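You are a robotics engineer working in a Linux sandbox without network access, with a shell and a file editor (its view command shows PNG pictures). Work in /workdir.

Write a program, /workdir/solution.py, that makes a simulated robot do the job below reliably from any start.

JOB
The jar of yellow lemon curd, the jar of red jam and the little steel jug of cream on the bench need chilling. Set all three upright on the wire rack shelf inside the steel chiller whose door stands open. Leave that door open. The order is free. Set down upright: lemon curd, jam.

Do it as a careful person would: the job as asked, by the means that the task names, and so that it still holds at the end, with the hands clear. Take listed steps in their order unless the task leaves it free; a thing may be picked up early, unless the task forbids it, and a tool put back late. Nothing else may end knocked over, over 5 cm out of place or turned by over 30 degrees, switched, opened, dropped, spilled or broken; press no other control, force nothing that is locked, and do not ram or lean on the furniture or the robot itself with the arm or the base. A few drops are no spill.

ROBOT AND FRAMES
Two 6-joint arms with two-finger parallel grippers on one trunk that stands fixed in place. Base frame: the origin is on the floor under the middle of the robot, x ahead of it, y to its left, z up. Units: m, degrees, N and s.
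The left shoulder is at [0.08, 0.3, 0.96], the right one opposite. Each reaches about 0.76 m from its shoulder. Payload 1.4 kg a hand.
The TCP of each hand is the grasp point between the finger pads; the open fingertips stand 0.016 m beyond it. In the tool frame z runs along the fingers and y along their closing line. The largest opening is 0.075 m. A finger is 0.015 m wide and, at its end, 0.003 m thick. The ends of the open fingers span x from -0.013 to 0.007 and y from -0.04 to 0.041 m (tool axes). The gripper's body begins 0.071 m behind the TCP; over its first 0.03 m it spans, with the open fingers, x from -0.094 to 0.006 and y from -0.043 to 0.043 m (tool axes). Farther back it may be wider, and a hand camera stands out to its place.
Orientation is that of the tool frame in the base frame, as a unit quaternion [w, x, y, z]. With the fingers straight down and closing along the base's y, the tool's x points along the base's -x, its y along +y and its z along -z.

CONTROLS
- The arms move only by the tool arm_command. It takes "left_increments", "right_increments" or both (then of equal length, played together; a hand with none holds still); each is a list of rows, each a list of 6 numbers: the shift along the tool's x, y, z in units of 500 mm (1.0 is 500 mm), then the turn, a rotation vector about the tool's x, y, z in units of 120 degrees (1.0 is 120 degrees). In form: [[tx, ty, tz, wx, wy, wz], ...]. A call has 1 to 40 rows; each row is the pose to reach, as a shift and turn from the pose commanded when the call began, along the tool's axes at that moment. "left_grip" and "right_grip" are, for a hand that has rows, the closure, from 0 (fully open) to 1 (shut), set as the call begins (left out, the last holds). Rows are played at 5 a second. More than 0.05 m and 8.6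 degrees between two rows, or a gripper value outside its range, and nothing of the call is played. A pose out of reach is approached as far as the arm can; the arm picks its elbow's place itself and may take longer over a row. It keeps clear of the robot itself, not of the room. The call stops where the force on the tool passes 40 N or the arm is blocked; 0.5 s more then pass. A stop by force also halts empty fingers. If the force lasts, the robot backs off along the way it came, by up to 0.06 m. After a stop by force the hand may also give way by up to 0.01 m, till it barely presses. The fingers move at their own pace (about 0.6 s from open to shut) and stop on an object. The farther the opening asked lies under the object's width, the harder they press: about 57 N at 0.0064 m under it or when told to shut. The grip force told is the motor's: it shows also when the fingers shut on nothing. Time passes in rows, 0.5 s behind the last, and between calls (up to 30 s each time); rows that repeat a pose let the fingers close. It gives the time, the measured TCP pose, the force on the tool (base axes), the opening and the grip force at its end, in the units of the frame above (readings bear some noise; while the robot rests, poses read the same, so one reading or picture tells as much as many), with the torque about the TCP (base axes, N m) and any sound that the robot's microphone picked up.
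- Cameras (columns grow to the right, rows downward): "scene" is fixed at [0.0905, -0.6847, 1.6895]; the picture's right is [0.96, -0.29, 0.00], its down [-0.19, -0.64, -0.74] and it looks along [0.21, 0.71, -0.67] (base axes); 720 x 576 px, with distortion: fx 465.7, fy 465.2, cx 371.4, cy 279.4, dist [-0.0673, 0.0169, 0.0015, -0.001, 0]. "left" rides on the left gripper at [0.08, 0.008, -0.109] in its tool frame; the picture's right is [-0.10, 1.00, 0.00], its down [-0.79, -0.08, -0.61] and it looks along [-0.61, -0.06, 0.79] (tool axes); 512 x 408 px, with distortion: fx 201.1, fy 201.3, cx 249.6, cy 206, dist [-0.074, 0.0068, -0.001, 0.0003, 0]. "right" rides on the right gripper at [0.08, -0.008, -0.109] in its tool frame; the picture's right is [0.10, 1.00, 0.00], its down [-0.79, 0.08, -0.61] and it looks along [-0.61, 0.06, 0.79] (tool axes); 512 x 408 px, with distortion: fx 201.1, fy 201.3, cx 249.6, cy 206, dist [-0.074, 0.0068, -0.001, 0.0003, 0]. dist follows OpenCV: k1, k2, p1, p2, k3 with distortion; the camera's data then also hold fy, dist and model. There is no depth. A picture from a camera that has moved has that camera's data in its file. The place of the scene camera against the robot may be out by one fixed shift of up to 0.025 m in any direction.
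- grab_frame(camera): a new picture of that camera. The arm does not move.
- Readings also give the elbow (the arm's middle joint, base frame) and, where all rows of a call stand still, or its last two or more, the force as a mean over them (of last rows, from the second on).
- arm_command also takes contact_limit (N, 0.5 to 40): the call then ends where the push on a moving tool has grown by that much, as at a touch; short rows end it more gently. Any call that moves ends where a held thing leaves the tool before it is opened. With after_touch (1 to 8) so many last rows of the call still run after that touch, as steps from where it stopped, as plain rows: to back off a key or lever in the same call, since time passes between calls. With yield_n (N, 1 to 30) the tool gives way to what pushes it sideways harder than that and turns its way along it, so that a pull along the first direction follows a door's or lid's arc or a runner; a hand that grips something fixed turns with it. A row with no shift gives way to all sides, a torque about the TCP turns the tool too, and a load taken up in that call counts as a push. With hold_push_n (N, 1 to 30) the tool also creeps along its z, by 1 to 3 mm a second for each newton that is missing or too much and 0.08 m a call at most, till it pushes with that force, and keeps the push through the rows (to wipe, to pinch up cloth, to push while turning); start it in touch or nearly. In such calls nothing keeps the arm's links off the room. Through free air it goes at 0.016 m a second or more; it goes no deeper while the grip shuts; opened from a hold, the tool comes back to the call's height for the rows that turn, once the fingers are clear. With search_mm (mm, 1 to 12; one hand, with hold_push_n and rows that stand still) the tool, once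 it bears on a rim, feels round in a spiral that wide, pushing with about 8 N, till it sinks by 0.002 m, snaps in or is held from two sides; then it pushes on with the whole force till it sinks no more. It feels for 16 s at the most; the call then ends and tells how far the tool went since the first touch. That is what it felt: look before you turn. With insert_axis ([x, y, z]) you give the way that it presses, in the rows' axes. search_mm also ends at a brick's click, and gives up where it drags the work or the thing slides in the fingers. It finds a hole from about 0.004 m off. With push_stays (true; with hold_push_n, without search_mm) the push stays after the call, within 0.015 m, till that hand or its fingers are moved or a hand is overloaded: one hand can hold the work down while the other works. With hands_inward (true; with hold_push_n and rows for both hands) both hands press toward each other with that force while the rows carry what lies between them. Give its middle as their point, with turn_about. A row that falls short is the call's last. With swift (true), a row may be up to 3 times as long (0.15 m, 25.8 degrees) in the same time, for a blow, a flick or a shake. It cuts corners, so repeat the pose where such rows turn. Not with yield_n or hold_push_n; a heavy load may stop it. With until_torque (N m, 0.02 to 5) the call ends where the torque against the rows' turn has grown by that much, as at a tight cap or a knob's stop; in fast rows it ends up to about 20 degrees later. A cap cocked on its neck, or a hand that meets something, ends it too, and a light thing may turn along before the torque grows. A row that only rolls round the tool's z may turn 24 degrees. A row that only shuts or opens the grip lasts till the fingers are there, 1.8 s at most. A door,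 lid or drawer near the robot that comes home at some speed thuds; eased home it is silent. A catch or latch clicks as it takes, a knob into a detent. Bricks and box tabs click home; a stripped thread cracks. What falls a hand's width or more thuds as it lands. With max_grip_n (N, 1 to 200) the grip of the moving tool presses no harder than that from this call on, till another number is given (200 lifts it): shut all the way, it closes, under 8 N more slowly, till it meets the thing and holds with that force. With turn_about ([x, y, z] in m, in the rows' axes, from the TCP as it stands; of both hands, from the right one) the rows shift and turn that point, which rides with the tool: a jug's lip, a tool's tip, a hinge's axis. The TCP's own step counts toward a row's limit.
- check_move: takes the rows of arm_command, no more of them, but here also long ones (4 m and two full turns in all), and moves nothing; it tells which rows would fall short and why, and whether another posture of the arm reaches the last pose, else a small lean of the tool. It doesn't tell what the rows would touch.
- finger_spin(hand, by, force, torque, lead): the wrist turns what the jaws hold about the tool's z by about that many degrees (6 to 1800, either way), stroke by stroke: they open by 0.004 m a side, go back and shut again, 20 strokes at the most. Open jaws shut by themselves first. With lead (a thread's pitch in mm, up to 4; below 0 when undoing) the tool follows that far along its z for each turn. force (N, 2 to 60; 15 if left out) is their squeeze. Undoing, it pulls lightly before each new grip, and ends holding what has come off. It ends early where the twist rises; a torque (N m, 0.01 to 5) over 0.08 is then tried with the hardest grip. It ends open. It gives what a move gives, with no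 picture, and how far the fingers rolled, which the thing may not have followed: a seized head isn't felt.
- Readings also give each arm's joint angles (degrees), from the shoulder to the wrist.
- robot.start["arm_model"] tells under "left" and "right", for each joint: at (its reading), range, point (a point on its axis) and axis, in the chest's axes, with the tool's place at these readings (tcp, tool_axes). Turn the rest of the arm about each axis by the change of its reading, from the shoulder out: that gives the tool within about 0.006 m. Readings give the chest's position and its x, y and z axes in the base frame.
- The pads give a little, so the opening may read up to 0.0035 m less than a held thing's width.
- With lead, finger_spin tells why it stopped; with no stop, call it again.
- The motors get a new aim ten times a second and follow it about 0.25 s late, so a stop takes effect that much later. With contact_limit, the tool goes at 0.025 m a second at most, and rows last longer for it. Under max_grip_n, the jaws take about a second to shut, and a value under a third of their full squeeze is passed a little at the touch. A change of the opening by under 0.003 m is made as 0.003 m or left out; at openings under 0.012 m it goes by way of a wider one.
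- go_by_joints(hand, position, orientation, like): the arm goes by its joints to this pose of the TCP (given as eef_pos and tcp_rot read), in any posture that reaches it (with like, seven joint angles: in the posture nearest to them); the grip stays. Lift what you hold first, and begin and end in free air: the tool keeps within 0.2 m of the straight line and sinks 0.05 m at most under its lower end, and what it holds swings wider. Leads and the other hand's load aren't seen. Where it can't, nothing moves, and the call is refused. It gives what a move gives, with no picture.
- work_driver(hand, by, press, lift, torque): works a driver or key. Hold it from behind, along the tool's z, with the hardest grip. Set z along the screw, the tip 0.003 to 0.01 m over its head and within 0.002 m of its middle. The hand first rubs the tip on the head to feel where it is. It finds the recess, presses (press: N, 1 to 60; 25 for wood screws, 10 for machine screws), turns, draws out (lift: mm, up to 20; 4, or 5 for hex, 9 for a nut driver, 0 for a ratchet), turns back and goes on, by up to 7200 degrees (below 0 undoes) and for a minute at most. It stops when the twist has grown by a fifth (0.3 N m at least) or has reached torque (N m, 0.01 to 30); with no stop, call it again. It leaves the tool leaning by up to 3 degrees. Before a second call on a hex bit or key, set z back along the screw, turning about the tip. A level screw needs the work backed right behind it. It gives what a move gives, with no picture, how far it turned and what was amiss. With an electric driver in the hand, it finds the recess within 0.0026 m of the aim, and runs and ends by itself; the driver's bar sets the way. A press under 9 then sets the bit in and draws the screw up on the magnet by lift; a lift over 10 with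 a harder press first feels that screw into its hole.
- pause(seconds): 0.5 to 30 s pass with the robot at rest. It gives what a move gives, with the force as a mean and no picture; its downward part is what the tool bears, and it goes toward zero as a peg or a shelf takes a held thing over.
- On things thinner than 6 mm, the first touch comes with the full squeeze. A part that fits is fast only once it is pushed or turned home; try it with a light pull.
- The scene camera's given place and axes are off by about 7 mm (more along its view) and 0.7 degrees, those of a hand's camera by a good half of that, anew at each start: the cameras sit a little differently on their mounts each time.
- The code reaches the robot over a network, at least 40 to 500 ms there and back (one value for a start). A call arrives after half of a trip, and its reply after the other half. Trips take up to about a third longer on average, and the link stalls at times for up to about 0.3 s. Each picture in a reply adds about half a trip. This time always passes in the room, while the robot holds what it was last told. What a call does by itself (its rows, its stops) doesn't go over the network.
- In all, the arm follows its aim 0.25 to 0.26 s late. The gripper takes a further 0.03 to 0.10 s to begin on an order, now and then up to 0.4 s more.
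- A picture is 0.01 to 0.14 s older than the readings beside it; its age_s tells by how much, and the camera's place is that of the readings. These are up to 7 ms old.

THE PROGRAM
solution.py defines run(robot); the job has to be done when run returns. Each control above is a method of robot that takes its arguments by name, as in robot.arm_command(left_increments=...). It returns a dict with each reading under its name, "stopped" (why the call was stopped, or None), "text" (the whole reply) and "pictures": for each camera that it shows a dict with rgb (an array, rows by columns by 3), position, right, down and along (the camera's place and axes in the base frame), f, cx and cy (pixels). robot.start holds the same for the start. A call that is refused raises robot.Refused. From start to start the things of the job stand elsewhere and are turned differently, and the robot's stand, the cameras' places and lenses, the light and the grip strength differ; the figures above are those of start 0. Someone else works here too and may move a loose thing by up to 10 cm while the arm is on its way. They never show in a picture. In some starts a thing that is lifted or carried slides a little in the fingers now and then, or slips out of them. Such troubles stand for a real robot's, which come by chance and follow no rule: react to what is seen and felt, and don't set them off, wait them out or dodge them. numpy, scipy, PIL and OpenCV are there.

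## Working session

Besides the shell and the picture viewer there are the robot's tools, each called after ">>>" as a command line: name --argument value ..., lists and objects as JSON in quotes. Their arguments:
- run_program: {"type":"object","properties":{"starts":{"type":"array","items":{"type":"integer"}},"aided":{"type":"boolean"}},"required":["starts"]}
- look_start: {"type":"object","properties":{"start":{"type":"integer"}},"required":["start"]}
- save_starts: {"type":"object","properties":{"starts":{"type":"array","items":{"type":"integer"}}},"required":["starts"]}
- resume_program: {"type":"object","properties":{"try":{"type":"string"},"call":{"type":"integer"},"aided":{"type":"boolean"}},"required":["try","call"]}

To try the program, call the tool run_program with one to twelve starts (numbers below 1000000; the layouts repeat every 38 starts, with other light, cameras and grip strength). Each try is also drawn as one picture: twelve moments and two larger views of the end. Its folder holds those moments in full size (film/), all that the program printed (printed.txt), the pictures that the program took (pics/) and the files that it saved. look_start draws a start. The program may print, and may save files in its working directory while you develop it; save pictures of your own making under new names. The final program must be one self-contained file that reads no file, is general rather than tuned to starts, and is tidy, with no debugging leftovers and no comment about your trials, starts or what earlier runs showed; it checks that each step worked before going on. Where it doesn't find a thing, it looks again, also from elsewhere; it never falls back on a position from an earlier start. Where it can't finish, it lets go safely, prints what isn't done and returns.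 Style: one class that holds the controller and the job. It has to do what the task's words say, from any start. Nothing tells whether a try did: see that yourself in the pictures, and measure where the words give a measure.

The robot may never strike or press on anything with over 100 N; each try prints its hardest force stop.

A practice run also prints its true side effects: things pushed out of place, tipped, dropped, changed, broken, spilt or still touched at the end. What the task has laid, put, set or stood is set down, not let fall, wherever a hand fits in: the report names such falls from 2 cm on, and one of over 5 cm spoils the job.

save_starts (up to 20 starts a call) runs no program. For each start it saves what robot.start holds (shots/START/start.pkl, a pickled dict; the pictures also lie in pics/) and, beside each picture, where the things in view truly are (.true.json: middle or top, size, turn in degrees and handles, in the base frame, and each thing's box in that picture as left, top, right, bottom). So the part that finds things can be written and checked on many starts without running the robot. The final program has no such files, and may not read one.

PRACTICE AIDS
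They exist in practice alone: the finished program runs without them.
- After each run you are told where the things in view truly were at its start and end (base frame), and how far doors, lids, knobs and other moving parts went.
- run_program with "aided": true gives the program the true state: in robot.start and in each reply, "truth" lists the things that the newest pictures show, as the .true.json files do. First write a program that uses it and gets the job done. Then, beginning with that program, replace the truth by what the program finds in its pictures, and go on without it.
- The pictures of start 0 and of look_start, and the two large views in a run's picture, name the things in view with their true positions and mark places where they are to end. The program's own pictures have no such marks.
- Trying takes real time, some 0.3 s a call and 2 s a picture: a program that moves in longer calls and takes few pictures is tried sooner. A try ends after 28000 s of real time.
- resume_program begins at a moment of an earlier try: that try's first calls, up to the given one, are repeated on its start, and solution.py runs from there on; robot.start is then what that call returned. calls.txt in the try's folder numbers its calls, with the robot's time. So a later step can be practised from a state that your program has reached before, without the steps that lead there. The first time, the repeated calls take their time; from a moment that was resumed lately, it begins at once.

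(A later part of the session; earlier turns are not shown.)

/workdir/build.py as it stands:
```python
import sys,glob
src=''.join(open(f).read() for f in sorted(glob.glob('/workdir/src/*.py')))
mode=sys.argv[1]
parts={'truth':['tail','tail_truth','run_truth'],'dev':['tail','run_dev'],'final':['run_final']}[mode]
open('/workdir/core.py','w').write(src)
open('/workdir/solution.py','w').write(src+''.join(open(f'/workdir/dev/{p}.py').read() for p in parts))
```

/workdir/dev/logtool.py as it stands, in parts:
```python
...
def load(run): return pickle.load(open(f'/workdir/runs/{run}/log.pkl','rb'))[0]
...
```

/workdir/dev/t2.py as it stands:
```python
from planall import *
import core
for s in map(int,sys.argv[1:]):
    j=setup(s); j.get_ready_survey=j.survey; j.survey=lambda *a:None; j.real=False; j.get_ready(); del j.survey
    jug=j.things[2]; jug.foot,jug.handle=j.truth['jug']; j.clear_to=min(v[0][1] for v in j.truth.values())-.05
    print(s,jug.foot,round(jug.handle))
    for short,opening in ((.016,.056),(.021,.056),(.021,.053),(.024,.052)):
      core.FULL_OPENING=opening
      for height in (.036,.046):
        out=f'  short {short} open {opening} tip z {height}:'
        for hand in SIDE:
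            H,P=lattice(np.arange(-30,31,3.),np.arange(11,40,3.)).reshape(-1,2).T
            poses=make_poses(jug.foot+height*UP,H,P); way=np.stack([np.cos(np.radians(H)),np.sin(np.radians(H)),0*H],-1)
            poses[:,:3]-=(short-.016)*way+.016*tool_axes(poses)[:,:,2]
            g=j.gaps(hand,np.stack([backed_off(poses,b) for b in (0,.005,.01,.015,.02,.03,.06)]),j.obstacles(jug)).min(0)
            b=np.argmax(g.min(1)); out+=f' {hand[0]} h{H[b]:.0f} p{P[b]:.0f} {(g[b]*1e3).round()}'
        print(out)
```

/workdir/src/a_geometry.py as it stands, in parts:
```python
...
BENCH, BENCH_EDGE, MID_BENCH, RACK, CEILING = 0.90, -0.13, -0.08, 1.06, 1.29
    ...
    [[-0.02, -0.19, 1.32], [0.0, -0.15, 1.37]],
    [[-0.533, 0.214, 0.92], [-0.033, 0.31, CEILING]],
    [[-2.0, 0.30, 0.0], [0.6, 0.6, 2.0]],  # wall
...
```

```bash
cd /workdir && python - <<'E'
from dev.sub import *
sub(A,"[[-0.533, 0.214, 0.92], [-0.033, 0.31, CEILING]]","[[-0.537, 0.208, 0.92], [-0.033, 0.31, CEILING]]")
E
python build.py dev; (python dev/planall.py quick $(seq 0 17) > /tmp/p1.txt & python dev/planall.py quick $(seq 18 33) 35 36 37 > /tmp/p2.txt; wait); cat /tmp/p1.txt /tmp/p2.txt | cut -c1-230
```

```text
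 0 | jam l 0.04 h0 p6 g22 y0.13 h3 g33 | lem r 0.15 h48 p6 g20 y0.00 h15 g19 | jug r 0.05 h36 p17 g24 y-0.12 h0 g31  1s
 1 | lem l 0.00 h0 p2 g43 y-0.12 h0 g31 | jam l 0.04 h0 p6 g21 y0.13 h3 g33 | jug l 0.00 h18 p11 g32 y0.00 h0 g31  1s
 2 | lem l 0.01 h0 p6 g38 y0.13 h3 g33 | jam l 0.03 h-12 p2 g32 y0.00 h-12 g23 | jug l 0.00 h0 p11 g32 y-0.12 h0 g31  2s
 3 | lem l 0.00 h0 p2 g51 y-0.12 h0 g31 | jam l 0.03 h0 p6 g21 y0.13 h3 g33 | jug l 0.00 h0 p11 g32 y0.00 h0 g31  1s
 4 | jam r 0.10 h24 p6 g32 y0.00 h15 g19 | lem l 0.09 h-24 p6 g25 y0.13 h3 g33 | jug r 0.10 h36 p11 g23 y-0.12 h0 g31  1s
 5 | jam r 0.10 h24 p6 g31 y0.00 h15 g19 | lem l 0.10 h-24 p6 g22 y0.13 h3 g33 | jug l 0.36 h-72 p45 g28 RELAYy-0.12 h24 g28 | jug r 0.03 h42 p11 g25 y-0.12 h0 g31  5s
 6 | lem l 0.01 h0 p2 g40 y0.13 h3 g33 | jam r 0.01 h-6 p6 g44 y-0.12 h3 g28 | jug l 1.46 DRAW h-12 p23 g[[164, 57, 13, 3]] | jug l 0.65 DRAW h6 p23 g[[108, 89, 19, 28]] | jug l 0.39 h-42 p17 g12 y0.00 h0 g31  19s
 7 | jam l 0.01 h0 p6 g35 y0.13 h3 g33 | lem l 0.01 h6 p6 g25 y0.00 h0 g33 | jug l 0.06 h36 p17 g26 y-0.12 h0 g31  1s
 8 | jam l 0.02 h-36 p6 g33 y0.13 h3 g33 | lem r 0.10 h36 p6 g37 y0.00 h15 g19 | jug r 0.26 h48 p17 g20 y-0.12 h0 g31  1s
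 9 | jam l 0.00 h0 p6 g34 y-0.12 h0 g31 | lem l 0.01 h0 p6 g26 y0.13 h3 g33 | jug l 0.01 h30 p17 g31 y0.00 h0 g31  1s
10 | lem l 0.00 h0 p6 g33 y0.00 h0 g33 | jam l 0.01 h-24 p2 g46 y0.13 h3 g33 | jug l 0.00 h-12 p11 g32 y-0.12 h0 g31  1s
11 | jam l 0.01 h0 p2 g48 y0.13 h3 g33 | lem l 0.02 h6 p6 g22 y0.00 h0 g33 | jug l 0.13 h-42 p17 g20 y-0.12 h0 g31  2s
12 | jam l 0.00 h0 p6 g36 y-0.12 h0 g31 | lem l 0.01 h6 p6 g26 y0.13 h3 g33 | jug l 0.26 h42 p17 g18 y0.00 h0 g31  2s
13 | lem l 0.07 h-30 p6 g26 y0.13 h3 g33 | jug r 0.02 h42 p17 g24 y-0.12 h0 g31 | jam l 1.10 DRAW h0 p2 g[[94, 79, 18, 8]] | jam r 0.75 DRAW h0 p2 g[[106, 110, 18, 27]] | jam r 0.66 h6 p20 g9 RELAYy-0.28 h0 g44 | jam r 0.10 h18 p6
14 | lem l 0.01 h0 p6 g41 y0.13 h3 g33 | jam l 0.00 h-6 p2 g40 y-0.12 h0 g31 | jug l 0.40 h-30 p17 g13 y0.00 h0 g31  8s
15 | lem l 0.03 h0 p6 g30 y0.00 h-12 g33 | jam r 0.01 h6 p6 g60 y-0.12 h3 g29 | jug l 0.01 h-18 p11 g32 y0.12 h3 g28  2s
16 | lem l 0.01 h0 p2 g38 y0.13 h3 g33 | jam l 0.00 h0 p2 g39 y-0.12 h0 g31 | jug l 0.04 h-42 p17 g23 y0.00 h0 g31  1s
17 | lem l 0.02 h6 p6 g23 y-0.12 h0 g31 | jam l 0.10 h0 p6 g17 y0.13 h3 g33 | jug l 0.00 h0 p17 g31 y0.00 h0 g31  2s
18 | lem l 0.01 h0 p6 g38 y0.13 h3 g33 | jam l 0.00 h0 p2 g52 y-0.12 h0 g31 | jug l 0.01 h-36 p17 g31 y0.00 h0 g31  2s
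19 | lem l 0.01 h0 p2 g52 y0.13 h3 g33 | jam l 0.00 h0 p2 g58 y-0.12 h0 g31 | jug l 0.09 h-48 p17 g25 y0.00 h0 g31  2s
20 | lem l 0.03 h0 p6 g37 y0.00 h-12 g33 | jam r 0.07 h0 p6 g18 y-0.12 h3 g29 | jug l 0.01 h-6 p11 g31 y0.12 h3 g28  1s
21 | lem l 0.01 h12 p6 g59 y0.13 h3 g33 | jam l 0.11 h6 p6 g18 y-0.12 h0 g31 | jug l 0.29 h-6 p60 g27 RELAYy-0.08 h0 g26 | jug l 0.00 h-6 p17 g31 y0.00 h0 g31  6s
22 | lem l 0.03 h0 p2 g60 y0.00 h-12 g33 | jam l 0.01 h-30 p6 g27 y0.13 h3 g33 | jug r 0.03 h12 p17 g27 y-0.13 h3 g24  1s
23 | lem l 0.00 h0 p2 g59 y-0.12 h0 g31 | jam l 0.01 h-18 p2 g55 y0.13 h3 g33 | jug l 0.01 h18 p17 g31 y0.00 h0 g31  1s
24 | jam l 0.01 h-30 p2 g37 y0.13 h3 g33 | lem l 0.02 h-6 p6 g23 y-0.12 h0 g31 | jug l 0.01 h-36 p17 g31 y0.00 h0 g31  1s
25 | lem l 0.00 h0 p2 g67 y-0.12 h0 g31 | jug l 0.01 h-12 p17 g27 y0.00 h0 g31 | jam r 0.27 h0 p20 g29 RELAYy-0.52 h0 g64 | jam l 0.01 h-30 p6 g40 y0.13 h3 g33  7s
26 | jam l 0.03 h0 p2 g60 y0.00 h-12 g33 | lem l 0.03 h-12 p6 g21 y0.13 h3 g33 | jug l 0.08 h12 p17 g21 y-0.12 h0 g31  2s
27 | lem l 0.01 h0 p2 g40 y0.13 h3 g33 | jam r 0.01 h-18 p6 g42 y-0.12 h3 g28 | jug r 1.07 h-24 p28 g8 RELAYy-0.40 h12 g30 | jug l 0.01 h-24 p11 g32 y0.00 h0 g31  9s
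28 | lem l 0.00 h0 p2 g66 y-0.12 h0 g31 | jam l 0.01 h-18 p6 g29 y0.13 h3 g33 | jug l 0.00 h0 p17 g28 y0.00 h0 g31  2s
29 | lem l 0.03 h0 p2 g33 y0.00 h-12 g33 | jam r 0.04 h0 p6 g21 y-0.12 h3 g29 | jug l 0.01 h-18 p11 g32 y0.12 h3 g28  2s
30 | lem l 0.01 h6 p6 g28 y0.13 h3 g33 | jam r 0.01 h-18 p6 g33 y-0.12 h3 g28 | jug l 0.15 h-24 p17 g19 y0.00 h0 g31  2s
31 | jam l 0.00 h0 p6 g33 y-0.12 h0 g31 | lem l 0.02 h6 p6 g23 y0.13 h3 g33 | jug l 0.00 h6 p11 g32 y0.00 h0 g31  1s
32 | lem l 0.01 h0 p2 g66 y0.13 h3 g33 | jam l 0.00 h0 p2 g60 y-0.12 h0 g31 | jug l 0.65 h30 p17 g9 y0.00 h0 g31  4s
33 | lem l 0.00 h0 p2 g40 y-0.12 h0 g31 | jam l 0.01 h0 p2 g38 y0.13 h3 g33 | jug l 1.32 DRAW h6 p21 g[[188, 61, 9, 7]] | jug l 0.10 h6 p17 g18 y0.00 h0 g31  7s
35 | lem l 0.02 h0 p6 g24 y-0.12 h0 g31 | jug l 0.45 h-54 p17 g15 y0.00 h0 g31 | jam r 0.30 h0 p20 g22 RELAYy-0.44 h0 g52 | jam l 0.01 h-24 p6 g29 y0.13 h3 g33  13s
36 | jam l 0.03 h0 p2 g49 y0.00 h-12 g33 | lem l 0.01 h-12 p6 g33 y0.13 h3 g33 | jug l 0.01 h-18 p11 g32 y-0.12 h0 g31  2s
37 | lem l 0.00 h0 p6 g34 y-0.12 h0 g31 | jam l 0.01 h-18 p2 g38 y0.13 h3 g33 | jug l 1.66 h-36 p35 g2 RELAYy-0.36 h0 g29 | jug l 0.01 h-30 p11 g32 y0.00 h0 g31  8s
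```

>>> run_program --starts '[89,165,203,241,151,141,146,157]' --aided true

```text
start 89: the program ran to its end; ended at 560 s after 362 calls; force stops 0; side effects: none; picture: runs/055_start89/film.png
truly, at the start (base frame, m): little milk jug middle [0.363, 0.048, 0.93], turned 37.0 degrees; lemon curd jar middle [0.36, 0.211, 0.957], turned -30.0 degrees; strawberry jam jar middle [0.489, -0.101, 0.957], turned 54.0 degrees; blast chiller door middle [0.146, 0.419, 1.105], turned to 90.0 degrees (shut 0.0, open 100.0); right dough roll middle [0.35, -0.302, 0.92], turned 90.0 degrees; dough prover door middle [0.448, -0.401, 1.106], turned to 0.0 degrees (shut 0.0, open 100.0); small dough roll tray middle [0.35, -0.252, 0.906], turned -90.0 degrees; left dough roll middle [0.35, -0.202, 0.92], turned 90.0 degrees; water jug middle [0.386, -0.747, 0.965], turned -130.0 degrees; spare lids drawer middle [0.474, 0.18, 0.711], slid to 0.0 (shut 0.0, open 0.42); blast chiller switch middle [0.425, 0.02, 1.346], turned to 0.0 degrees (shut 0.0, open 24.0)
truly, at the end (base frame, m): little milk jug middle [0.51, 0.067, 1.09], turned 1.0 degrees; lemon curd jar middle [0.506, 0.312, 1.117], turned 2.0 degrees; strawberry jam jar middle [0.51, 0.191, 1.117], turned 40.0 degrees; blast chiller door middle [0.146, 0.419, 1.105], turned to 90.0 degrees (shut 0.0, open 100.0); right dough roll middle [0.35, -0.302, 0.92], turned 90.0 degrees; left dough roll middle [0.35, -0.202, 0.92], turned 90.0 degrees; small dough roll tray middle [0.35, -0.252, 0.906], turned -90.0 degrees; dough prover door middle [0.448, -0.401, 1.106], turned to 0.0 degrees (shut 0.0, open 100.0); blast chiller switch middle [0.425, 0.02, 1.346], turned to 0.0 degrees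 (shut 0.0, open 24.0); prover water dish middle [0.54, -0.49, 0.968], turned 90.0 degrees; mint leaves drawer middle [0.078, 0.389, 1.462], slid to 0.0 (shut 0.0, open 0.115)
truly, parts that move: blast chiller door turns from 0 (shut) to 100 (open) degrees: 90 at the start, 90 to 90 on the way, 90 at the end; dough prover door turns from 0 (shut) to 100 (open) degrees: 0 at the start, 0 to 0 on the way, 0 at the end; spare lids drawer slides from 0 (shut) to 420 (open) mm: 0 at the start, 0 to 0 on the way, 0 at the end; blast chiller switch turns from 0 (shut) to 24 (open) degrees: 0 at the start, 0 to 0 on the way, 0 at the end; mint leaves drawer slides from 0 (shut) to 115 (open) mm: 0 at the start, 0 to 0 on the way, 0 at the end; silver pearls drawer slides from 0 (shut) to 115 (open) mm: 0 at the start, 0 to 0 on the way, 0 at the end
218 PLAN jam l 1.44 DRAW(64 -294) h0 p2 
278 MOVED strawberry jam jar (-36 3 0) tilt 0 survey
290 PLAN jam l 0.92 DRAW(22 -287) h0 p2 
349 MOVED strawberry jam jar (-41 5 0) tilt 0 survey
374 PLAN jam r 0.75 DRAW(-14 -284) h-6 p2 
432 MOVED strawberry jam jar (-42 0 0) tilt 0 survey
558 END cpu 108

start 165: the program ran to its end; ended at 569 s after 422 calls; force stops 0; side effects: none; picture: runs/055_start165/film.png
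truly, at the start (base frame, m): little milk jug middle [0.363, 0.048, 0.93], turned 37.0 degrees; lemon curd jar middle [0.36, 0.211, 0.957], turned -30.0 degrees; strawberry jam jar middle [0.489, -0.101, 0.957], turned 54.0 degrees; blast chiller door middle [0.146, 0.419, 1.105], turned to 90.0 degrees (shut 0.0, open 100.0); right dough roll middle [0.35, -0.302, 0.92], turned 90.0 degrees; dough prover door middle [0.448, -0.401, 1.106], turned to 0.0 degrees (shut 0.0, open 100.0); small dough roll tray middle [0.35, -0.252, 0.906], turned -90.0 degrees; left dough roll middle [0.35, -0.202, 0.92], turned 90.0 degrees; prover water dish middle [0.54, -0.49, 0.968], turned 90.0 degrees; water jug middle [0.386, -0.747, 0.965], turned -130.0 degrees; spare lids drawer middle [0.474, 0.18, 0.711], slid to 0.0 (shut 0.0, open 0.42); blast chiller switch middle [0.425, 0.02, 1.346], turned to 0.0 degrees (shut 0.0, open 24.0)
truly, at the end (base frame, m): little milk jug middle [0.508, 0.062, 1.09], turned -9.0 degrees; lemon curd jar middle [0.508, 0.31, 1.117], turned 4.0 degrees; strawberry jam jar middle [0.505, 0.187, 1.117], turned 29.0 degrees; blast chiller door middle [0.146, 0.419, 1.105], turned to 90.0 degrees (shut 0.0, open 100.0); right dough roll middle [0.35, -0.302, 0.92], turned 90.0 degrees; left dough roll middle [0.35, -0.202, 0.92], turned 90.0 degrees; small dough roll tray middle [0.35, -0.252, 0.906], turned -90.0 degrees; dough prover door middle [0.448, -0.401, 1.106], turned to 0.0 degrees (shut 0.0, open 100.0); prover water dish middle [0.54, -0.49, 0.968], turned 90.0 degrees; blast chiller switch middle [0.425, 0.02, 1.346], turned to 0.0 degrees (shut 0.0, open 24.0); mint leaves drawer middle [0.078, 0.389, 1.462], slid to 0.0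 (shut 0.0, open 0.115)
truly, parts that move: blast chiller door turns from 0 (shut) to 100 (open) degrees: 90 at the start, 90 to 90 on the way, 90 at the end; dough prover door turns from 0 (shut) to 100 (open) degrees: 0 at the start, 0 to 0 on the way, 0 at the end; spare lids drawer slides from 0 (shut) to 420 (open) mm: 0 at the start, 0 to 0 on the way, 0 at the end; blast chiller switch turns from 0 (shut) to 24 (open) degrees: 0 at the start, 0 to 0 on the way, 0 at the end; mint leaves drawer slides from 0 (shut) to 115 (open) mm: 0 at the start, 0 to 0 on the way, 0 at the end
22 survey jam LOST
104 survey jam LOST
207 PLAN jam l 1.26 DRAW(61 -290) h6 p2 
257 MOVED strawberry jam jar (-42 3 0) tilt 0 survey
268 PLAN jam l 0.77 DRAW(16 -288) h0 p2 
321 MOVED strawberry jam jar (-40 8 0) tilt 0 survey
343 PLAN jam r 0.56 (-21 -278) h12 p20 -> RELAY (-240) h6
394 MOVED strawberry jam jar (-1 6 -37) tilt 0 survey
465 TEXT put and): the held thing left the tool; the comma (-61 -218 1020) []
Trouble: the jam slipped out of the fingers.
568 END cpu 139

start 203: the program ran to its end; ended at 1068 s after 686 calls; force stops 0; side effects: none; picture: runs/055_start203/film.png
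truly, at the start (base frame, m): little milk jug middle [0.363, 0.048, 0.93], turned 37.0 degrees; lemon curd jar middle [0.36, 0.211, 0.957], turned -30.0 degrees; strawberry jam jar middle [0.489, -0.101, 0.957], turned 54.0 degrees; blast chiller door middle [0.146, 0.419, 1.105], turned to 90.0 degrees (shut 0.0, open 100.0); right dough roll middle [0.35, -0.302, 0.92], turned 90.0 degrees; dough prover door middle [0.448, -0.401, 1.106], turned to 0.0 degrees (shut 0.0, open 100.0); small dough roll tray middle [0.35, -0.252, 0.906], turned -90.0 degrees; left dough roll middle [0.35, -0.202, 0.92], turned 90.0 degrees; prover water dish middle [0.54, -0.49, 0.968], turned 90.0 degrees; water jug middle [0.386, -0.747, 0.965], turned -130.0 degrees; spare lids drawer middle [0.474, 0.18, 0.711], slid to 0.0 (shut 0.0, open 0.42); dough prover switch middle [0.455, -0.56, 1.346], turned to 0.0 degrees (shut 0.0, open 24.0); blast chiller switch middle [0.425, 0.02, 1.346], turned to 0.0 degrees (shut 0.0, open 24.0)
truly, at the end (base frame, m): little milk jug middle [0.514, 0.064, 1.09], turned -5.0 degrees; lemon curd jar middle [0.499, 0.312, 1.117], turned 16.0 degrees; strawberry jam jar middle [0.503, 0.194, 1.117], turned 61.0 degrees; right dough roll middle [0.35, -0.302, 0.92], turned 90.0 degrees; blast chiller door middle [0.146, 0.421, 1.105], turned to 90.6 degrees (shut 0.0, open 100.0); left dough roll middle [0.35, -0.202, 0.92], turned 90.0 degrees; small dough roll tray middle [0.35, -0.252, 0.906], turned -90.0 degrees; dough prover door middle [0.448, -0.401, 1.106], turned to 0.0 degrees (shut 0.0, open 100.0); blast chiller switch middle [0.425, 0.02, 1.346], turned to 0.0 degrees (shut 0.0, open 24.0); prover water dish middle [0.54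, -0.49, 0.968], turned 90.0 degrees; dough prover switch middle [0.455, -0.56, 1.346], turned to 0.0 degrees (shut 0.0, open 24.0); mint leaves drawer middle [0.078, 0.389, 1.462], slid to 0.0 (shut 0.0, open 0.115); spare lids drawer middle [0.474, 0.18, 0.711], slid to 0.0 (shut 0.0, open 0.42)
truly, parts that move: blast chiller door turns from 0 (shut) to 100 (open) degrees: 90 at the start, 90 to 90.6 on the way, 90.6 at the end; dough prover door turns from 0 (shut) to 100 (open) degrees: 0 at the start, 0 to 0 on the way, 0 at the end; spare lids drawer slides from 0 (shut) to 420 (open) mm: 0 at the start, 0 to 0 on the way, 0 at the end; dough prover switch turns from 0 (shut) to 24 (open) degrees: 0 at the start, 0 to 0 on the way, 0 at the end; blast chiller switch turns from 0 (shut) to 24 (open) degrees: 0 at the start, 0 to 0 on the way, 0 at the end; mint leaves drawer slides from 0 (shut) to 115 (open) mm: 0 at the start, 0 to 0 on the way, 0 at the end
25 survey jam LOST
175 TEXT put and): the held thing left the tool; the comma (-73 53 1047) []
Trouble: the lemon curd slipped out of the fingers.
181 MOVED lemon curd jar (-5 39 0) tilt 0 survey
196 PLAN lemon curd l 0.34 (-78 60) h-24 p45 -> RELAY (-240) h-6
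268 MOVED lemon curd jar (-4 -11 -35) tilt 0 survey
Trouble: there is no free way for the left arm.
348 MOVED lemon curd jar (2 0 -36) tilt 0 survey
Trouble: there is no free way for the left arm.
430 MOVED lemon curd jar (-2 2 -37) tilt 0 survey
Trouble: there is no free way for the left arm.
510 MOVED lemon curd jar (-1 1 -36) tilt 0 survey
Trouble: there is no free way for the left arm.
592 MOVED lemon curd jar (1 2 -34) tilt 0 survey
724 PLAN jam l 1.22 DRAW(61 -291) h6 p2 
787 MOVED strawberry jam jar (-39 -1 0) tilt 0 survey
801 PLAN jam l 0.76 DRAW(19 -290) h6 p2 
862 MOVED strawberry jam jar (-42 2 0) tilt 0 survey
893 PLAN jam r 0.79 DRAW(-20 -289) h-6 p2 
953 MOVED strawberry jam jar (-42 0 0) tilt 0 survey
1066 END cpu 205

start 241: the program ran to its end; ended at 556 s after 409 calls; force stops 0; side effects: none; picture: runs/055_start241/film.png
truly, at the start (base frame, m): little milk jug middle [0.363, 0.048, 0.93], turned 37.0 degrees; lemon curd jar middle [0.36, 0.211, 0.957], turned -30.0 degrees; strawberry jam jar middle [0.489, -0.101, 0.957], turned 54.0 degrees; blast chiller door middle [0.146, 0.419, 1.105], turned to 90.0 degrees (shut 0.0, open 100.0); right dough roll middle [0.35, -0.302, 0.92], turned 90.0 degrees; dough prover door middle [0.448, -0.401, 1.106], turned to 0.0 degrees (shut 0.0, open 100.0); small dough roll tray middle [0.35, -0.252, 0.906], turned -90.0 degrees; left dough roll middle [0.35, -0.202, 0.92], turned 90.0 degrees; water jug middle [0.386, -0.747, 0.965], turned -130.0 degrees; spare lids drawer middle [0.474, 0.18, 0.711], slid to 0.0 (shut 0.0, open 0.42); blast chiller switch middle [0.425, 0.02, 1.346], turned to 0.0 degrees (shut 0.0, open 24.0)
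truly, at the end (base frame, m): little milk jug middle [0.514, 0.067, 1.09], turned 33.0 degrees; lemon curd jar middle [0.509, 0.314, 1.117], turned 3.0 degrees; strawberry jam jar middle [0.509, 0.188, 1.117], turned 43.0 degrees; right dough roll middle [0.35, -0.302, 0.92], turned 90.0 degrees; left dough roll middle [0.35, -0.202, 0.92], turned 90.0 degrees; small dough roll tray middle [0.35, -0.252, 0.906], turned -90.0 degrees; dough prover door middle [0.448, -0.401, 1.106], turned to 0.0 degrees (shut 0.0, open 100.0); blast chiller switch middle [0.425, 0.02, 1.346], turned to 0.0 degrees (shut 0.0, open 24.0); prover water dish middle [0.54, -0.49, 0.968], turned 90.0 degrees; blast chiller door middle [0.146, 0.419, 1.105], turned to 90.0 degrees (shut 0.0, open 100.0)
truly, parts that move: blast chiller door turns from 0 (shut) to 100 (open) degrees: 90 at the start, 90 to 90 on the way, 90 at the end; dough prover door turns from 0 (shut) to 100 (open) degrees: 0 at the start, 0 to 0 on the way, 0 at the end; spare lids drawer slides from 0 (shut) to 420 (open) mm: 0 at the start, 0 to 0 on the way, 0 at the end; blast chiller switch turns from 0 (shut) to 24 (open) degrees: 0 at the start, 0 to 0 on the way, 0 at the end
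127 PLAN jam l 1.18 DRAW(61 -293) h0 p2 
178 MOVED strawberry jam jar (-35 3 0) tilt 0 survey
189 PLAN jam l 0.72 DRAW(19 -287) h0 p2 
240 MOVED strawberry jam jar (-40 4 0) tilt 0 survey
251 PLAN jam l 0.70 DRAW(-17 -284) h0 p2 
305 MOVED strawberry jam jar (-41 5 0) tilt 0 survey
413 PLAN jug l 0.33 (-81 -149) h18 p35 -> RELAY (-239) h-24
475 MOVED little milk jug (7 -5 -32) tilt 0 survey
554 END cpu 114

start 151: the program ran to its end; ended at 338 s after 265 calls; force stops 0; side effects: none; picture: runs/055_start151/film.png
truly, at the start (base frame, m): little milk jug middle [0.507, -0.049, 0.93], turned 97.0 degrees; blast chiller shelf top [0.7, 0.29, 1.06], turned 90.0 degrees; lemon curd jar middle [0.478, 0.06, 0.957], turned 37.0 degrees; strawberry jam jar middle [0.457, -0.173, 0.957], turned -164.0 degrees; left dough roll middle [0.45, -0.306, 0.92], turned 90.0 degrees; small dough roll tray middle [0.45, -0.356, 0.906], turned -90.0 degrees; right dough roll middle [0.45, -0.406, 0.92], turned 90.0 degrees; blast chiller door middle [0.246, 0.519, 1.105], turned to 90.0 degrees (shut 0.0, open 100.0); spare lids drawer middle [0.574, 0.28, 0.711], slid to 0.0 (shut 0.0, open 0.42); dough prover door middle [0.548, -0.301, 1.106], turned to 0.0 degrees (shut 0.0, open 100.0); prover water dish middle [0.64, -0.39, 0.968], turned 90.0 degrees; water jug middle [0.486, -0.647, 0.965], turned -130.0 degrees; bulk cupboard left door middle [0.428, -0.258, 0.501], turned to 0.0 degrees (shut 0.0, open 100.0)
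truly, at the end (base frame, m): little milk jug middle [0.591, 0.292, 1.09], turned 163.0 degrees; blast chiller shelf top [0.7, 0.29, 1.06], turned 90.0 degrees; lemon curd jar middle [0.602, 0.164, 1.117], turned 40.0 degrees; strawberry jam jar middle [0.604, 0.416, 1.117], turned -143.0 degrees; blast chiller door middle [0.246, 0.519, 1.105], turned to 90.0 degrees (shut 0.0, open 100.0); left dough roll middle [0.45, -0.306, 0.92], turned 90.0 degrees; small dough roll tray middle [0.45, -0.356, 0.906], turned -90.0 degrees; right dough roll middle [0.45, -0.406, 0.92], turned 90.0 degrees; dough prover door middle [0.548, -0.301, 1.106], turned to 0.0 degrees (shut 0.0, open 100.0); blast chiller switch middle [0.525, 0.12, 1.346], turned to 0.0 degrees (shut 0.0, open 24.0); prover water dish middle [0.64, -0.39, 0.968], turned 90.0 degrees
truly, parts that move: blast chiller door turns from 0 (shut) to 100 (open) degrees: 90 at the start, 90 to 90 on the way, 90 at the end; spare lids drawer slides from 0 (shut) to 420 (open) mm: 0 at the start, 0 to 0 on the way, 0 at the end; dough prover door turns from 0 (shut) to 100 (open) degrees: 0 at the start, 0 to 0 on the way, 0 at the end; bulk cupboard left door turns from 0 (shut) to 100 (open) degrees: 0 at the start, 0 to 0 on the way, 0 at the end; blast chiller switch turns from 0 (shut) to 24 (open) degrees: 0 at the start, 0 to 0 on the way, 0 at the end; mint leaves drawer slides from 0 (shut) to 115 (open) mm: 0 at the start, 0 to 0 on the way, 0 at the end; dough prover switch turns from 0 (shut) to 24 (open) degrees: 0 at the start, 0 to 0 on the way, 0 at the end
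200 PLAN jug l 1.13 (-26 -344) h-36 p35 -> RELAY (-360) h0
256 MOVED little milk jug (-5 2 -38) tilt 0 survey
337 END cpu 68

start 141: the program ran to its end; ended at 316 s after 271 calls; force stops 0; side effects: none; picture: runs/055_start141/film.png
truly, at the start (base frame, m): little milk jug middle [0.454, -0.159, 0.93], turned -86.0 degrees; lemon curd jar middle [0.413, -0.003, 0.957], turned -106.0 degrees; strawberry jam jar middle [0.416, -0.266, 0.957], turned -168.0 degrees; left dough roll middle [0.4, -0.399, 0.92], turned 90.0 degrees; small dough roll tray middle [0.4, -0.449, 0.906], turned -90.0 degrees; right dough roll middle [0.4, -0.499, 0.92], turned 90.0 degrees; spare lids drawer middle [0.524, 0.23, 0.711], slid to 0.0 (shut 0.0, open 0.42); blast chiller door middle [0.196, 0.469, 1.105], turned to 90.0 degrees (shut 0.0, open 100.0); dough prover door middle [0.498, -0.351, 1.106], turned to 0.0 degrees (shut 0.0, open 100.0); prover water dish middle [0.59, -0.44, 0.968], turned 90.0 degrees; water jug middle [0.436, -0.697, 0.965], turned -130.0 degrees; bulk cupboard left door middle [0.378, -0.308, 0.501], turned to 0.0 degrees (shut 0.0, open 100.0)
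truly, at the end (base frame, m): little milk jug middle [0.565, 0.234, 1.09], turned -25.0 degrees; lemon curd jar middle [0.551, 0.367, 1.117], turned -103.0 degrees; strawberry jam jar middle [0.553, 0.118, 1.117], turned -149.0 degrees; blast chiller door middle [0.196, 0.469, 1.105], turned to 90.0 degrees (shut 0.0, open 100.0); left dough roll middle [0.4, -0.399, 0.92], turned 90.0 degrees; dough prover door middle [0.498, -0.351, 1.106], turned to 0.0 degrees (shut 0.0, open 100.0); small dough roll tray middle [0.4, -0.449, 0.906], turned -90.0 degrees; right dough roll middle [0.4, -0.499, 0.92], turned 90.0 degrees; blast chiller switch middle [0.475, 0.07, 1.346], turned to 0.0 degrees (shut 0.0, open 24.0); prover water dish middle [0.59, -0.44, 0.968], turned 90.0 degrees; mint leaves drawer middle [0.128, 0.439, 1.462], slid to 0.0 (shut 0.0, open 0.115)
truly, parts that move: spare lids drawer slides from 0 (shut) to 420 (open) mm: 0 at the start, 0 to 0 on the way, 0 at the end; blast chiller door turns from 0 (shut) to 100 (open) degrees: 90 at the start, 90 to 90 on the way, 90 at the end; dough prover door turns from 0 (shut) to 100 (open) degrees: 0 at the start, 0 to 0 on the way, 0 at the end; bulk cupboard left door turns from 0 (shut) to 100 (open) degrees: 0 at the start, 0 to 0 on the way, 0 at the end; blast chiller switch turns from 0 (shut) to 24 (open) degrees: 0 at the start, 0 to 0 on the way, 0 at the end; mint leaves drawer slides from 0 (shut) to 115 (open) mm: 0 at the start, 0 to 0 on the way, 0 at the end; dough prover switch turns from 0 (shut) to 24 (open) degrees: 0 at the start, 0 to 0 on the way, 0 at the end
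187 PLAN jug r 1.24 (-30 -387) h-24 p28 -> RELAY (-401) h12
236 MOVED little milk jug (4 5 -35) tilt 0 survey
315 END cpu 69

start 146: the program ran to its end; ended at 301 s after 243 calls; force stops 0; side effects: none; picture: runs/055_start146/film.png
truly, at the start (base frame, m): little milk jug middle [0.538, 0.317, 0.93], turned -109.0 degrees; blast chiller shelf top [0.75, 0.44, 1.06], turned 90.0 degrees; lemon curd jar middle [0.486, 0.504, 0.957], turned -177.0 degrees; strawberry jam jar middle [0.481, 0.178, 0.957], turned 91.0 degrees; water jug middle [0.536, -0.497, 0.965], turned -130.0 degrees; right dough roll middle [0.5, -0.031, 0.92], turned 90.0 degrees; blast chiller door middle [0.296, 0.669, 1.105], turned to 90.0 degrees (shut 0.0, open 100.0); prover water dish middle [0.69, -0.24, 0.968], turned 90.0 degrees; dough prover door middle [0.598, -0.151, 1.106], turned to 0.0 degrees (shut 0.0, open 100.0); small dough roll tray middle [0.5, 0.019, 0.906], turned -90.0 degrees; nutmeg pot middle [0.582, -0.372, 0.567], turned -86.0 degrees; left dough roll middle [0.5, 0.069, 0.92], turned 90.0 degrees; bulk cupboard left door middle [0.478, -0.108, 0.501], turned to 0.0 degrees (shut 0.0, open 100.0)
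truly, at the end (base frame, m): little milk jug middle [0.645, 0.439, 1.09], turned -158.0 degrees; lemon curd jar middle [0.651, 0.566, 1.117], turned -173.0 degrees; strawberry jam jar middle [0.648, 0.314, 1.117], turned 95.0 degrees; left dough roll middle [0.5, 0.069, 0.92], turned 90.0 degrees; dough prover door middle [0.598, -0.151, 1.106], turned to 0.0 degrees (shut 0.0, open 100.0); right dough roll middle [0.5, -0.031, 0.92], turned 90.0 degrees; blast chiller door middle [0.296, 0.669, 1.105], turned to 90.0 degrees (shut 0.0, open 100.0); water jug middle [0.536, -0.497, 0.965], turned -130.0 degrees; small dough roll tray middle [0.5, 0.019, 0.906], turned -90.0 degrees; blast chiller switch middle [0.575, 0.27, 1.346], turned to 0.0 degrees (shut 0.0, open 24.0)
truly, parts that move: blast chiller door turns from 0 (shut) to 100 (open) degrees: 90 at the start, 90 to 90 on the way, 90 at the end; dough prover door turns from 0 (shut) to 100 (open) degrees: 0 at the start, 0 to 0 on the way, 0 at the end; bulk cupboard left door turns from 0 (shut) to 100 (open) degrees: 0 at the start, 0 to 0 on the way, 0 at the end; blast chiller switch turns from 0 (shut) to 24 (open) degrees: 0 at the start, 0 to 0 on the way, 0 at the end; dough prover switch turns from 0 (shut) to 24 (open) degrees: 0 at the start, 0 to 0 on the way, 0 at the end; spare lids drawer slides from 0 (shut) to 420 (open) mm: 0 at the start, 0 to 0 on the way, 0 at the end; mint leaves drawer slides from 0 (shut) to 115 (open) mm: 0 at the start, 0 to 0 on the way, 0 at the end
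182 PLAN jug l 0.52 (-45 -115) h30 p17 -> rack (0) h0
214 TEXT put 3 (left hand): the held thing left the tool;  (-75 -64 986) []
Trouble: the jug slipped out of the fingers.
222 MOVED little milk jug (-12 1 0) tilt 0 survey
263 sag jug (11) ('(1 -2 10)', 7)
299 END cpu 64

start 157: the program ran to its end; ended at 415 s after 345 calls; force stops 0; side effects: none; picture: runs/055_start157/film.png
truly, at the start (base frame, m): little milk jug middle [0.351, 0.058, 0.93], turned -89.0 degrees; lemon curd jar middle [0.368, 0.216, 0.957], turned 115.0 degrees; strawberry jam jar middle [0.364, -0.062, 0.957], turned -2.0 degrees; blast chiller door middle [0.146, 0.419, 1.105], turned to 90.0 degrees (shut 0.0, open 100.0); dough prover door middle [0.448, -0.401, 1.106], turned to 0.0 degrees (shut 0.0, open 100.0); right dough roll middle [0.35, -0.283, 0.92], turned 90.0 degrees; small dough roll tray middle [0.35, -0.233, 0.906], turned -90.0 degrees; prover water dish middle [0.54, -0.49, 0.968], turned 90.0 degrees; left dough roll middle [0.35, -0.183, 0.92], turned 90.0 degrees; water jug middle [0.386, -0.747, 0.965], turned -130.0 degrees; spare lids drawer middle [0.474, 0.18, 0.711], slid to 0.0 (shut 0.0, open 0.42); blast chiller switch middle [0.425, 0.02, 1.346], turned to 0.0 degrees (shut 0.0, open 24.0)
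truly, at the end (base frame, m): little milk jug middle [0.504, 0.065, 1.09], turned -24.0 degrees; lemon curd jar middle [0.505, 0.314, 1.117], turned 142.0 degrees; strawberry jam jar middle [0.502, 0.191, 1.117], turned 6.0 degrees; blast chiller door middle [0.146, 0.419, 1.105], turned to 90.0 degrees (shut 0.0, open 100.0); right dough roll middle [0.35, -0.283, 0.92], turned 90.0 degrees; left dough roll middle [0.35, -0.183, 0.92], turned 90.0 degrees; small dough roll tray middle [0.35, -0.233, 0.906], turned -90.0 degrees; dough prover door middle [0.448, -0.401, 1.106], turned to 0.0 degrees (shut 0.0, open 100.0); blast chiller switch middle [0.425, 0.02, 1.346], turned to 0.0 degrees (shut 0.0, open 24.0); prover water dish middle [0.54, -0.49, 0.968], turned 90.0 degrees
truly, parts that move: blast chiller door turns from 0 (shut) to 100 (open) degrees: 90 at the start, 90 to 90 on the way, 90 at the end; dough prover door turns from 0 (shut) to 100 (open) degrees: 0 at the start, 0 to 0 on the way, 0 at the end; spare lids drawer slides from 0 (shut) to 420 (open) mm: 0 at the start, 0 to 0 on the way, 0 at the end; blast chiller switch turns from 0 (shut) to 24 (open) degrees: 0 at the start, 0 to 0 on the way, 0 at the end; mint leaves drawer slides from 0 (shut) to 115 (open) mm: 0 at the start, 0 to 0 on the way, -0 at the end
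146 TEXT put and): the held thing left the tool; the comma (-75 54 1045) []
Trouble: the lemon curd slipped out of the fingers.
150 MOVED lemon curd jar (-5 23 0) tilt 0 survey
230 PLAN jug l 0.35 (-82 -121) h-72 p45 -> RELAY (-121) h18
282 MOVED little milk jug (7 11 -37) tilt 0 survey
329 TEXT pick 2 (right hand): the held thing left the tool; (-60 -120 965) []
Trouble: the jug slipped out of the fingers.
413 END cpu 98
```

```bash
cd /workdir && grep -n "PLAN\|route\|grip" runs/055_start203/log.txt | awk -F'[: ]' '$2>100 && $2<680' | cut -c1-250 | head -44; python - <<'E'
import pickle,numpy as np
L,c=pickle.load(open('/workdir/runs/055_start203/log.pkl','rb'))
print(L[20]['room'][1],L[20]['bias']['left'][0])
E
```

```text
35:111 grip 0.075 0.075 [ 0.068 -0.126  1.099  0.212 14.117 -0.324]
41:123 PLAN lemon curd l 0.19 (-72 19) h-30 p6 -> rack (125) h3
42:123 route park right (69 45 48 58) [[-0.09, -0.19, 1.1, 5.88, 10.81, -0.25], [-0.12, -0.28, 1.1, 9.5, 26.55, -0.17], [-0.16, -0.38, 1.09, 18.72, 25.5, -0.08], [-0.19, -0.47, 1.08, 26.13, 38.0, 0.0]]
43:135 route shift left (83 35 38 52) [[-0.19, 0.06, 1.07, -32.26, 36.73, 0.04], [-0.17, 0.06, 1.08, -29.55, 38.93, 0.02], [-0.16, 0.06, 1.1, -32.23, 37.54, 0.01], [-0.15, 0.06, 1.06, -30.0, 45.0, 0.0]]
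49:139 PLAN lemon curd l 0.13 (-72 21) h-30 p6 -> rack (125) h3
50:139 route approach left (28 25 26 28) [[-0.11, 0.03, 1.07, -44.55, 25.87, -0.05], [-0.13, 0.05, 1.13, -23.17, 19.19, -0.03], [-0.12, 0.05, 1.06, -26.56, 6.36, -0.02], [-0.15, 0.06, 1.01, -30.0, 6.0, 0.0]]
51:152 grip 0.075 0.075 [ -0.145   0.06    1.008 -30.052   6.328  -0.727]
58:166 grip 0.0 0.0636 [ -0.07    0.021   1.001 -30.25    5.83    0.255]
59:173 route put left (45 33 48 35 29) [[-0.07, 0.05, 1.04, -25.01, 4.64, -0.01], [-0.08, 0.07, 1.07, -16.94, 3.76, -0.0], [-0.06, 0.1, 1.13, -5.9, 2.88, -0.0], [-0.06, 0.12, 1.18, 3.0, 2.0, 0.0]]
61:178 grip 0.075 0.075 [ -0.069   0.053   1.078 -23.129  -0.618   2.992]
68:181 PLAN lemon curd l 0.34 (-75 61) h-24 p45 -> RELAY (-240) h-6
69:181 route shift left (40 36 37 40) [[-0.12, 0.05, 1.09, -25.33, 10.64, 2.08], [-0.13, 0.06, 1.1, -24.17, 20.98, 1.39], [-0.14, 0.09, 1.12, -18.23, 42.32, 0.69], [-0.13, 0.09, 1.08, -24.0, 60.0, 0.0]]
75:196 PLAN lemon curd l 0.34 (-78 60) h-24 p45 -> RELAY (-240) h-6
76:196 route approach left (46 37 31 40) [[-0.14, 0.09, 1.08, -21.12, 56.19, -0.17], [-0.14, 0.09, 1.08, -21.5, 53.05, -0.12], [-0.14, 0.08, 1.06, -22.32, 47.59, -0.06], [-0.14, 0.09, 1.06, -24.0, 45.0, 0.0]]
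77:207 grip 0.075 0.075 [ -0.144   0.09    1.056 -23.562  45.203   0.037]
84:222 grip 0.0 0.0627 [ -0.068   0.057   1.001 -24.244  43.789   0.17 ]
85:228 route put left (99 26 63 31 20) [[-0.07, -0.0, 1.07, -49.21, 44.3, 0.17], [-0.06, -0.08, 1.07, -53.91, 44.53, 0.12], [-0.08, -0.23, 1.04, -19.15, 44.77, 0.06], [-0.06, -0.24, 1.04, -6.0, 45.0, 0.0]]
88:258 grip 0.075 0.0748 [-0.059 -0.243  1.002 -6.068 44.437 -0.699]
95:268 PLAN lemon curd l 0.05 (-66 -244) h-18 p6 -> rack (125) h3
96:268 route shift left (64 51 49 42) [[-0.12, -0.23, 1.09, -8.05, 45.4, 0.24], [-0.15, -0.21, 1.08, -13.16, 42.58, 0.16], [-0.23, -0.24, 1.08, -13.07, 29.42, 0.08], [-0.18, -0.24, 1.02, -3.0, 25.0, 0.0]]
102:279 PLAN lemon curd l 0.06 (-66 -242) h-18 p6 -> rack (125) h3
103:279 route approach left (59 26 19 35) [[-0.2, -0.27, 1.04, -3.5, 19.43, 0.26], [-0.18, -0.23, 1.03, -11.29, 12.08, 0.17], [-0.16, -0.24, 1.03, -12.48, 9.19, 0.09], [-0.15, -0.22, 1.01, -18.0, 6.0, 0.0]]
104:291 grip 0.075 0.0748 [ -0.147  -0.215   1.011 -18.257   6.272   0.125]
111:306 grip 0.0 0.0633 [ -0.065  -0.245   1.001 -18.014   5.835  -0.395]
112:313 route put left (128 68 50 39 24) [[-0.06, -0.24, 1.02, -17.92, 5.97, 0.31], [-0.06, -0.24, 1.03, -17.95, 5.98, 0.21], [-0.06, -0.24, 1.03, -17.97, 5.99, 0.1], [-0.06, -0.25, 1.04, -18.0, 6.0, 0.0]]
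115:334 grip 0.075 0.075 [ -0.062  -0.246   0.997 -18.229   6.296   0.041]
122:348 PLAN lemon curd l 0.04 (-63 -246) h-18 p6 -> rack (125) h3
123:348 route shift left (61 37 56 38) [[-0.2, -0.29, 1.04, -19.34, 11.83, 0.18], [-0.2, -0.28, 1.05, -15.57, 14.18, 0.12], [-0.21, -0.27, 1.03, -9.87, 18.84, 0.06], [-0.18, -0.24, 1.02, -3.0, 25.0, 0.0]]
129:357 PLAN lemon curd l 0.04 (-63 -244) h-18 p6 -> rack (125) h3
130:357 route approach left (44 30 21 35) [[-0.17, -0.22, 1.04, -5.18, 18.83, -0.37], [-0.19, -0.24, 1.03, -4.83, 12.29, -0.25], [-0.16, -0.24, 1.03, -13.42, 10.82, -0.12], [-0.14, -0.22, 1.01, -18.0, 6.0, 0.0]]
131:369 grip 0.075 0.075 [ -0.143  -0.217   1.014 -18.206   5.669  -0.455]
138:384 grip 0.0 0.0633 [ -0.059  -0.246   1.    -17.7     6.029   0.022]
139:391 route put left (130 71 47 35 20) [[-0.06, -0.24, 1.02, -17.79, 6.06, 0.26], [-0.06, -0.25, 1.03, -17.86, 6.04, 0.17], [-0.06, -0.25, 1.03, -17.93, 6.02, 0.09], [-0.06, -0.25, 1.04, -18.0, 6.0, 0.0]]
142:416 grip 0.075 0.075 [ -0.059  -0.247   0.996 -18.239   6.216   0.134]
149:430 PLAN lemon curd l 0.04 (-63 -245) h-18 p6 -> rack (125) h3
150:430 route shift left (33 39 72 31) [[-0.19, -0.25, 1.07, -12.18, 8.38, 0.44], [-0.2, -0.23, 1.07, -5.8, 14.09, 0.29], [-0.18, -0.24, 1.05, -4.25, 19.33, 0.15], [-0.18, -0.24, 1.02, -3.0, 25.0, 0.0]]
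156:440 PLAN lemon curd l 0.04 (-63 -246) h-18 p6 -> rack (125) h3
157:440 route approach left (62 31 21 35) [[-0.16, -0.25, 1.02, -7.49, 14.1, -0.1], [-0.16, -0.25, 1.02, -7.75, 13.37, -0.07], [-0.15, -0.23, 1.04, -10.16, 6.86, -0.03], [-0.14, -0.22, 1.01, -18.0, 6.0, 0.0]]
158:452 grip 0.075 0.075 [ -0.143  -0.216   1.012 -17.585   5.669  -0.063]
165:468 grip 0.0 0.0633 [ -0.06   -0.249   1.    -17.799   6.168   0.21 ]
166:476 route put left (130 71 49 36 20) [[-0.06, -0.25, 1.03, -18.15, 5.91, -0.01], [-0.06, -0.25, 1.03, -18.1, 5.94, -0.01], [-0.06, -0.25, 1.03, -18.05, 5.97, -0.0], [-0.06, -0.25, 1.04, -18.0, 6.0, 0.0]]
169:496 grip 0.075 0.075 [ -0.06   -0.248   0.999 -18.267   6.454   0.18 ]
176:510 PLAN lemon curd l 0.04 (-63 -246) h-18 p6 -> rack (125) h3
177:510 route shift left (41 35 58 27) [[-0.2, -0.25, 1.06, -15.8, 3.11, 0.51], [-0.19, -0.28, 1.07, -12.46, 14.14, 0.34], [-0.19, -0.23, 1.03, -2.74, 24.12, 0.17], [-0.18, -0.24, 1.02, -3.0, 25.0, 0.0]]
[ 0.42567668  0.20638095 -0.        ] [-0.00042904  0.01588695 -0.00814983]
```

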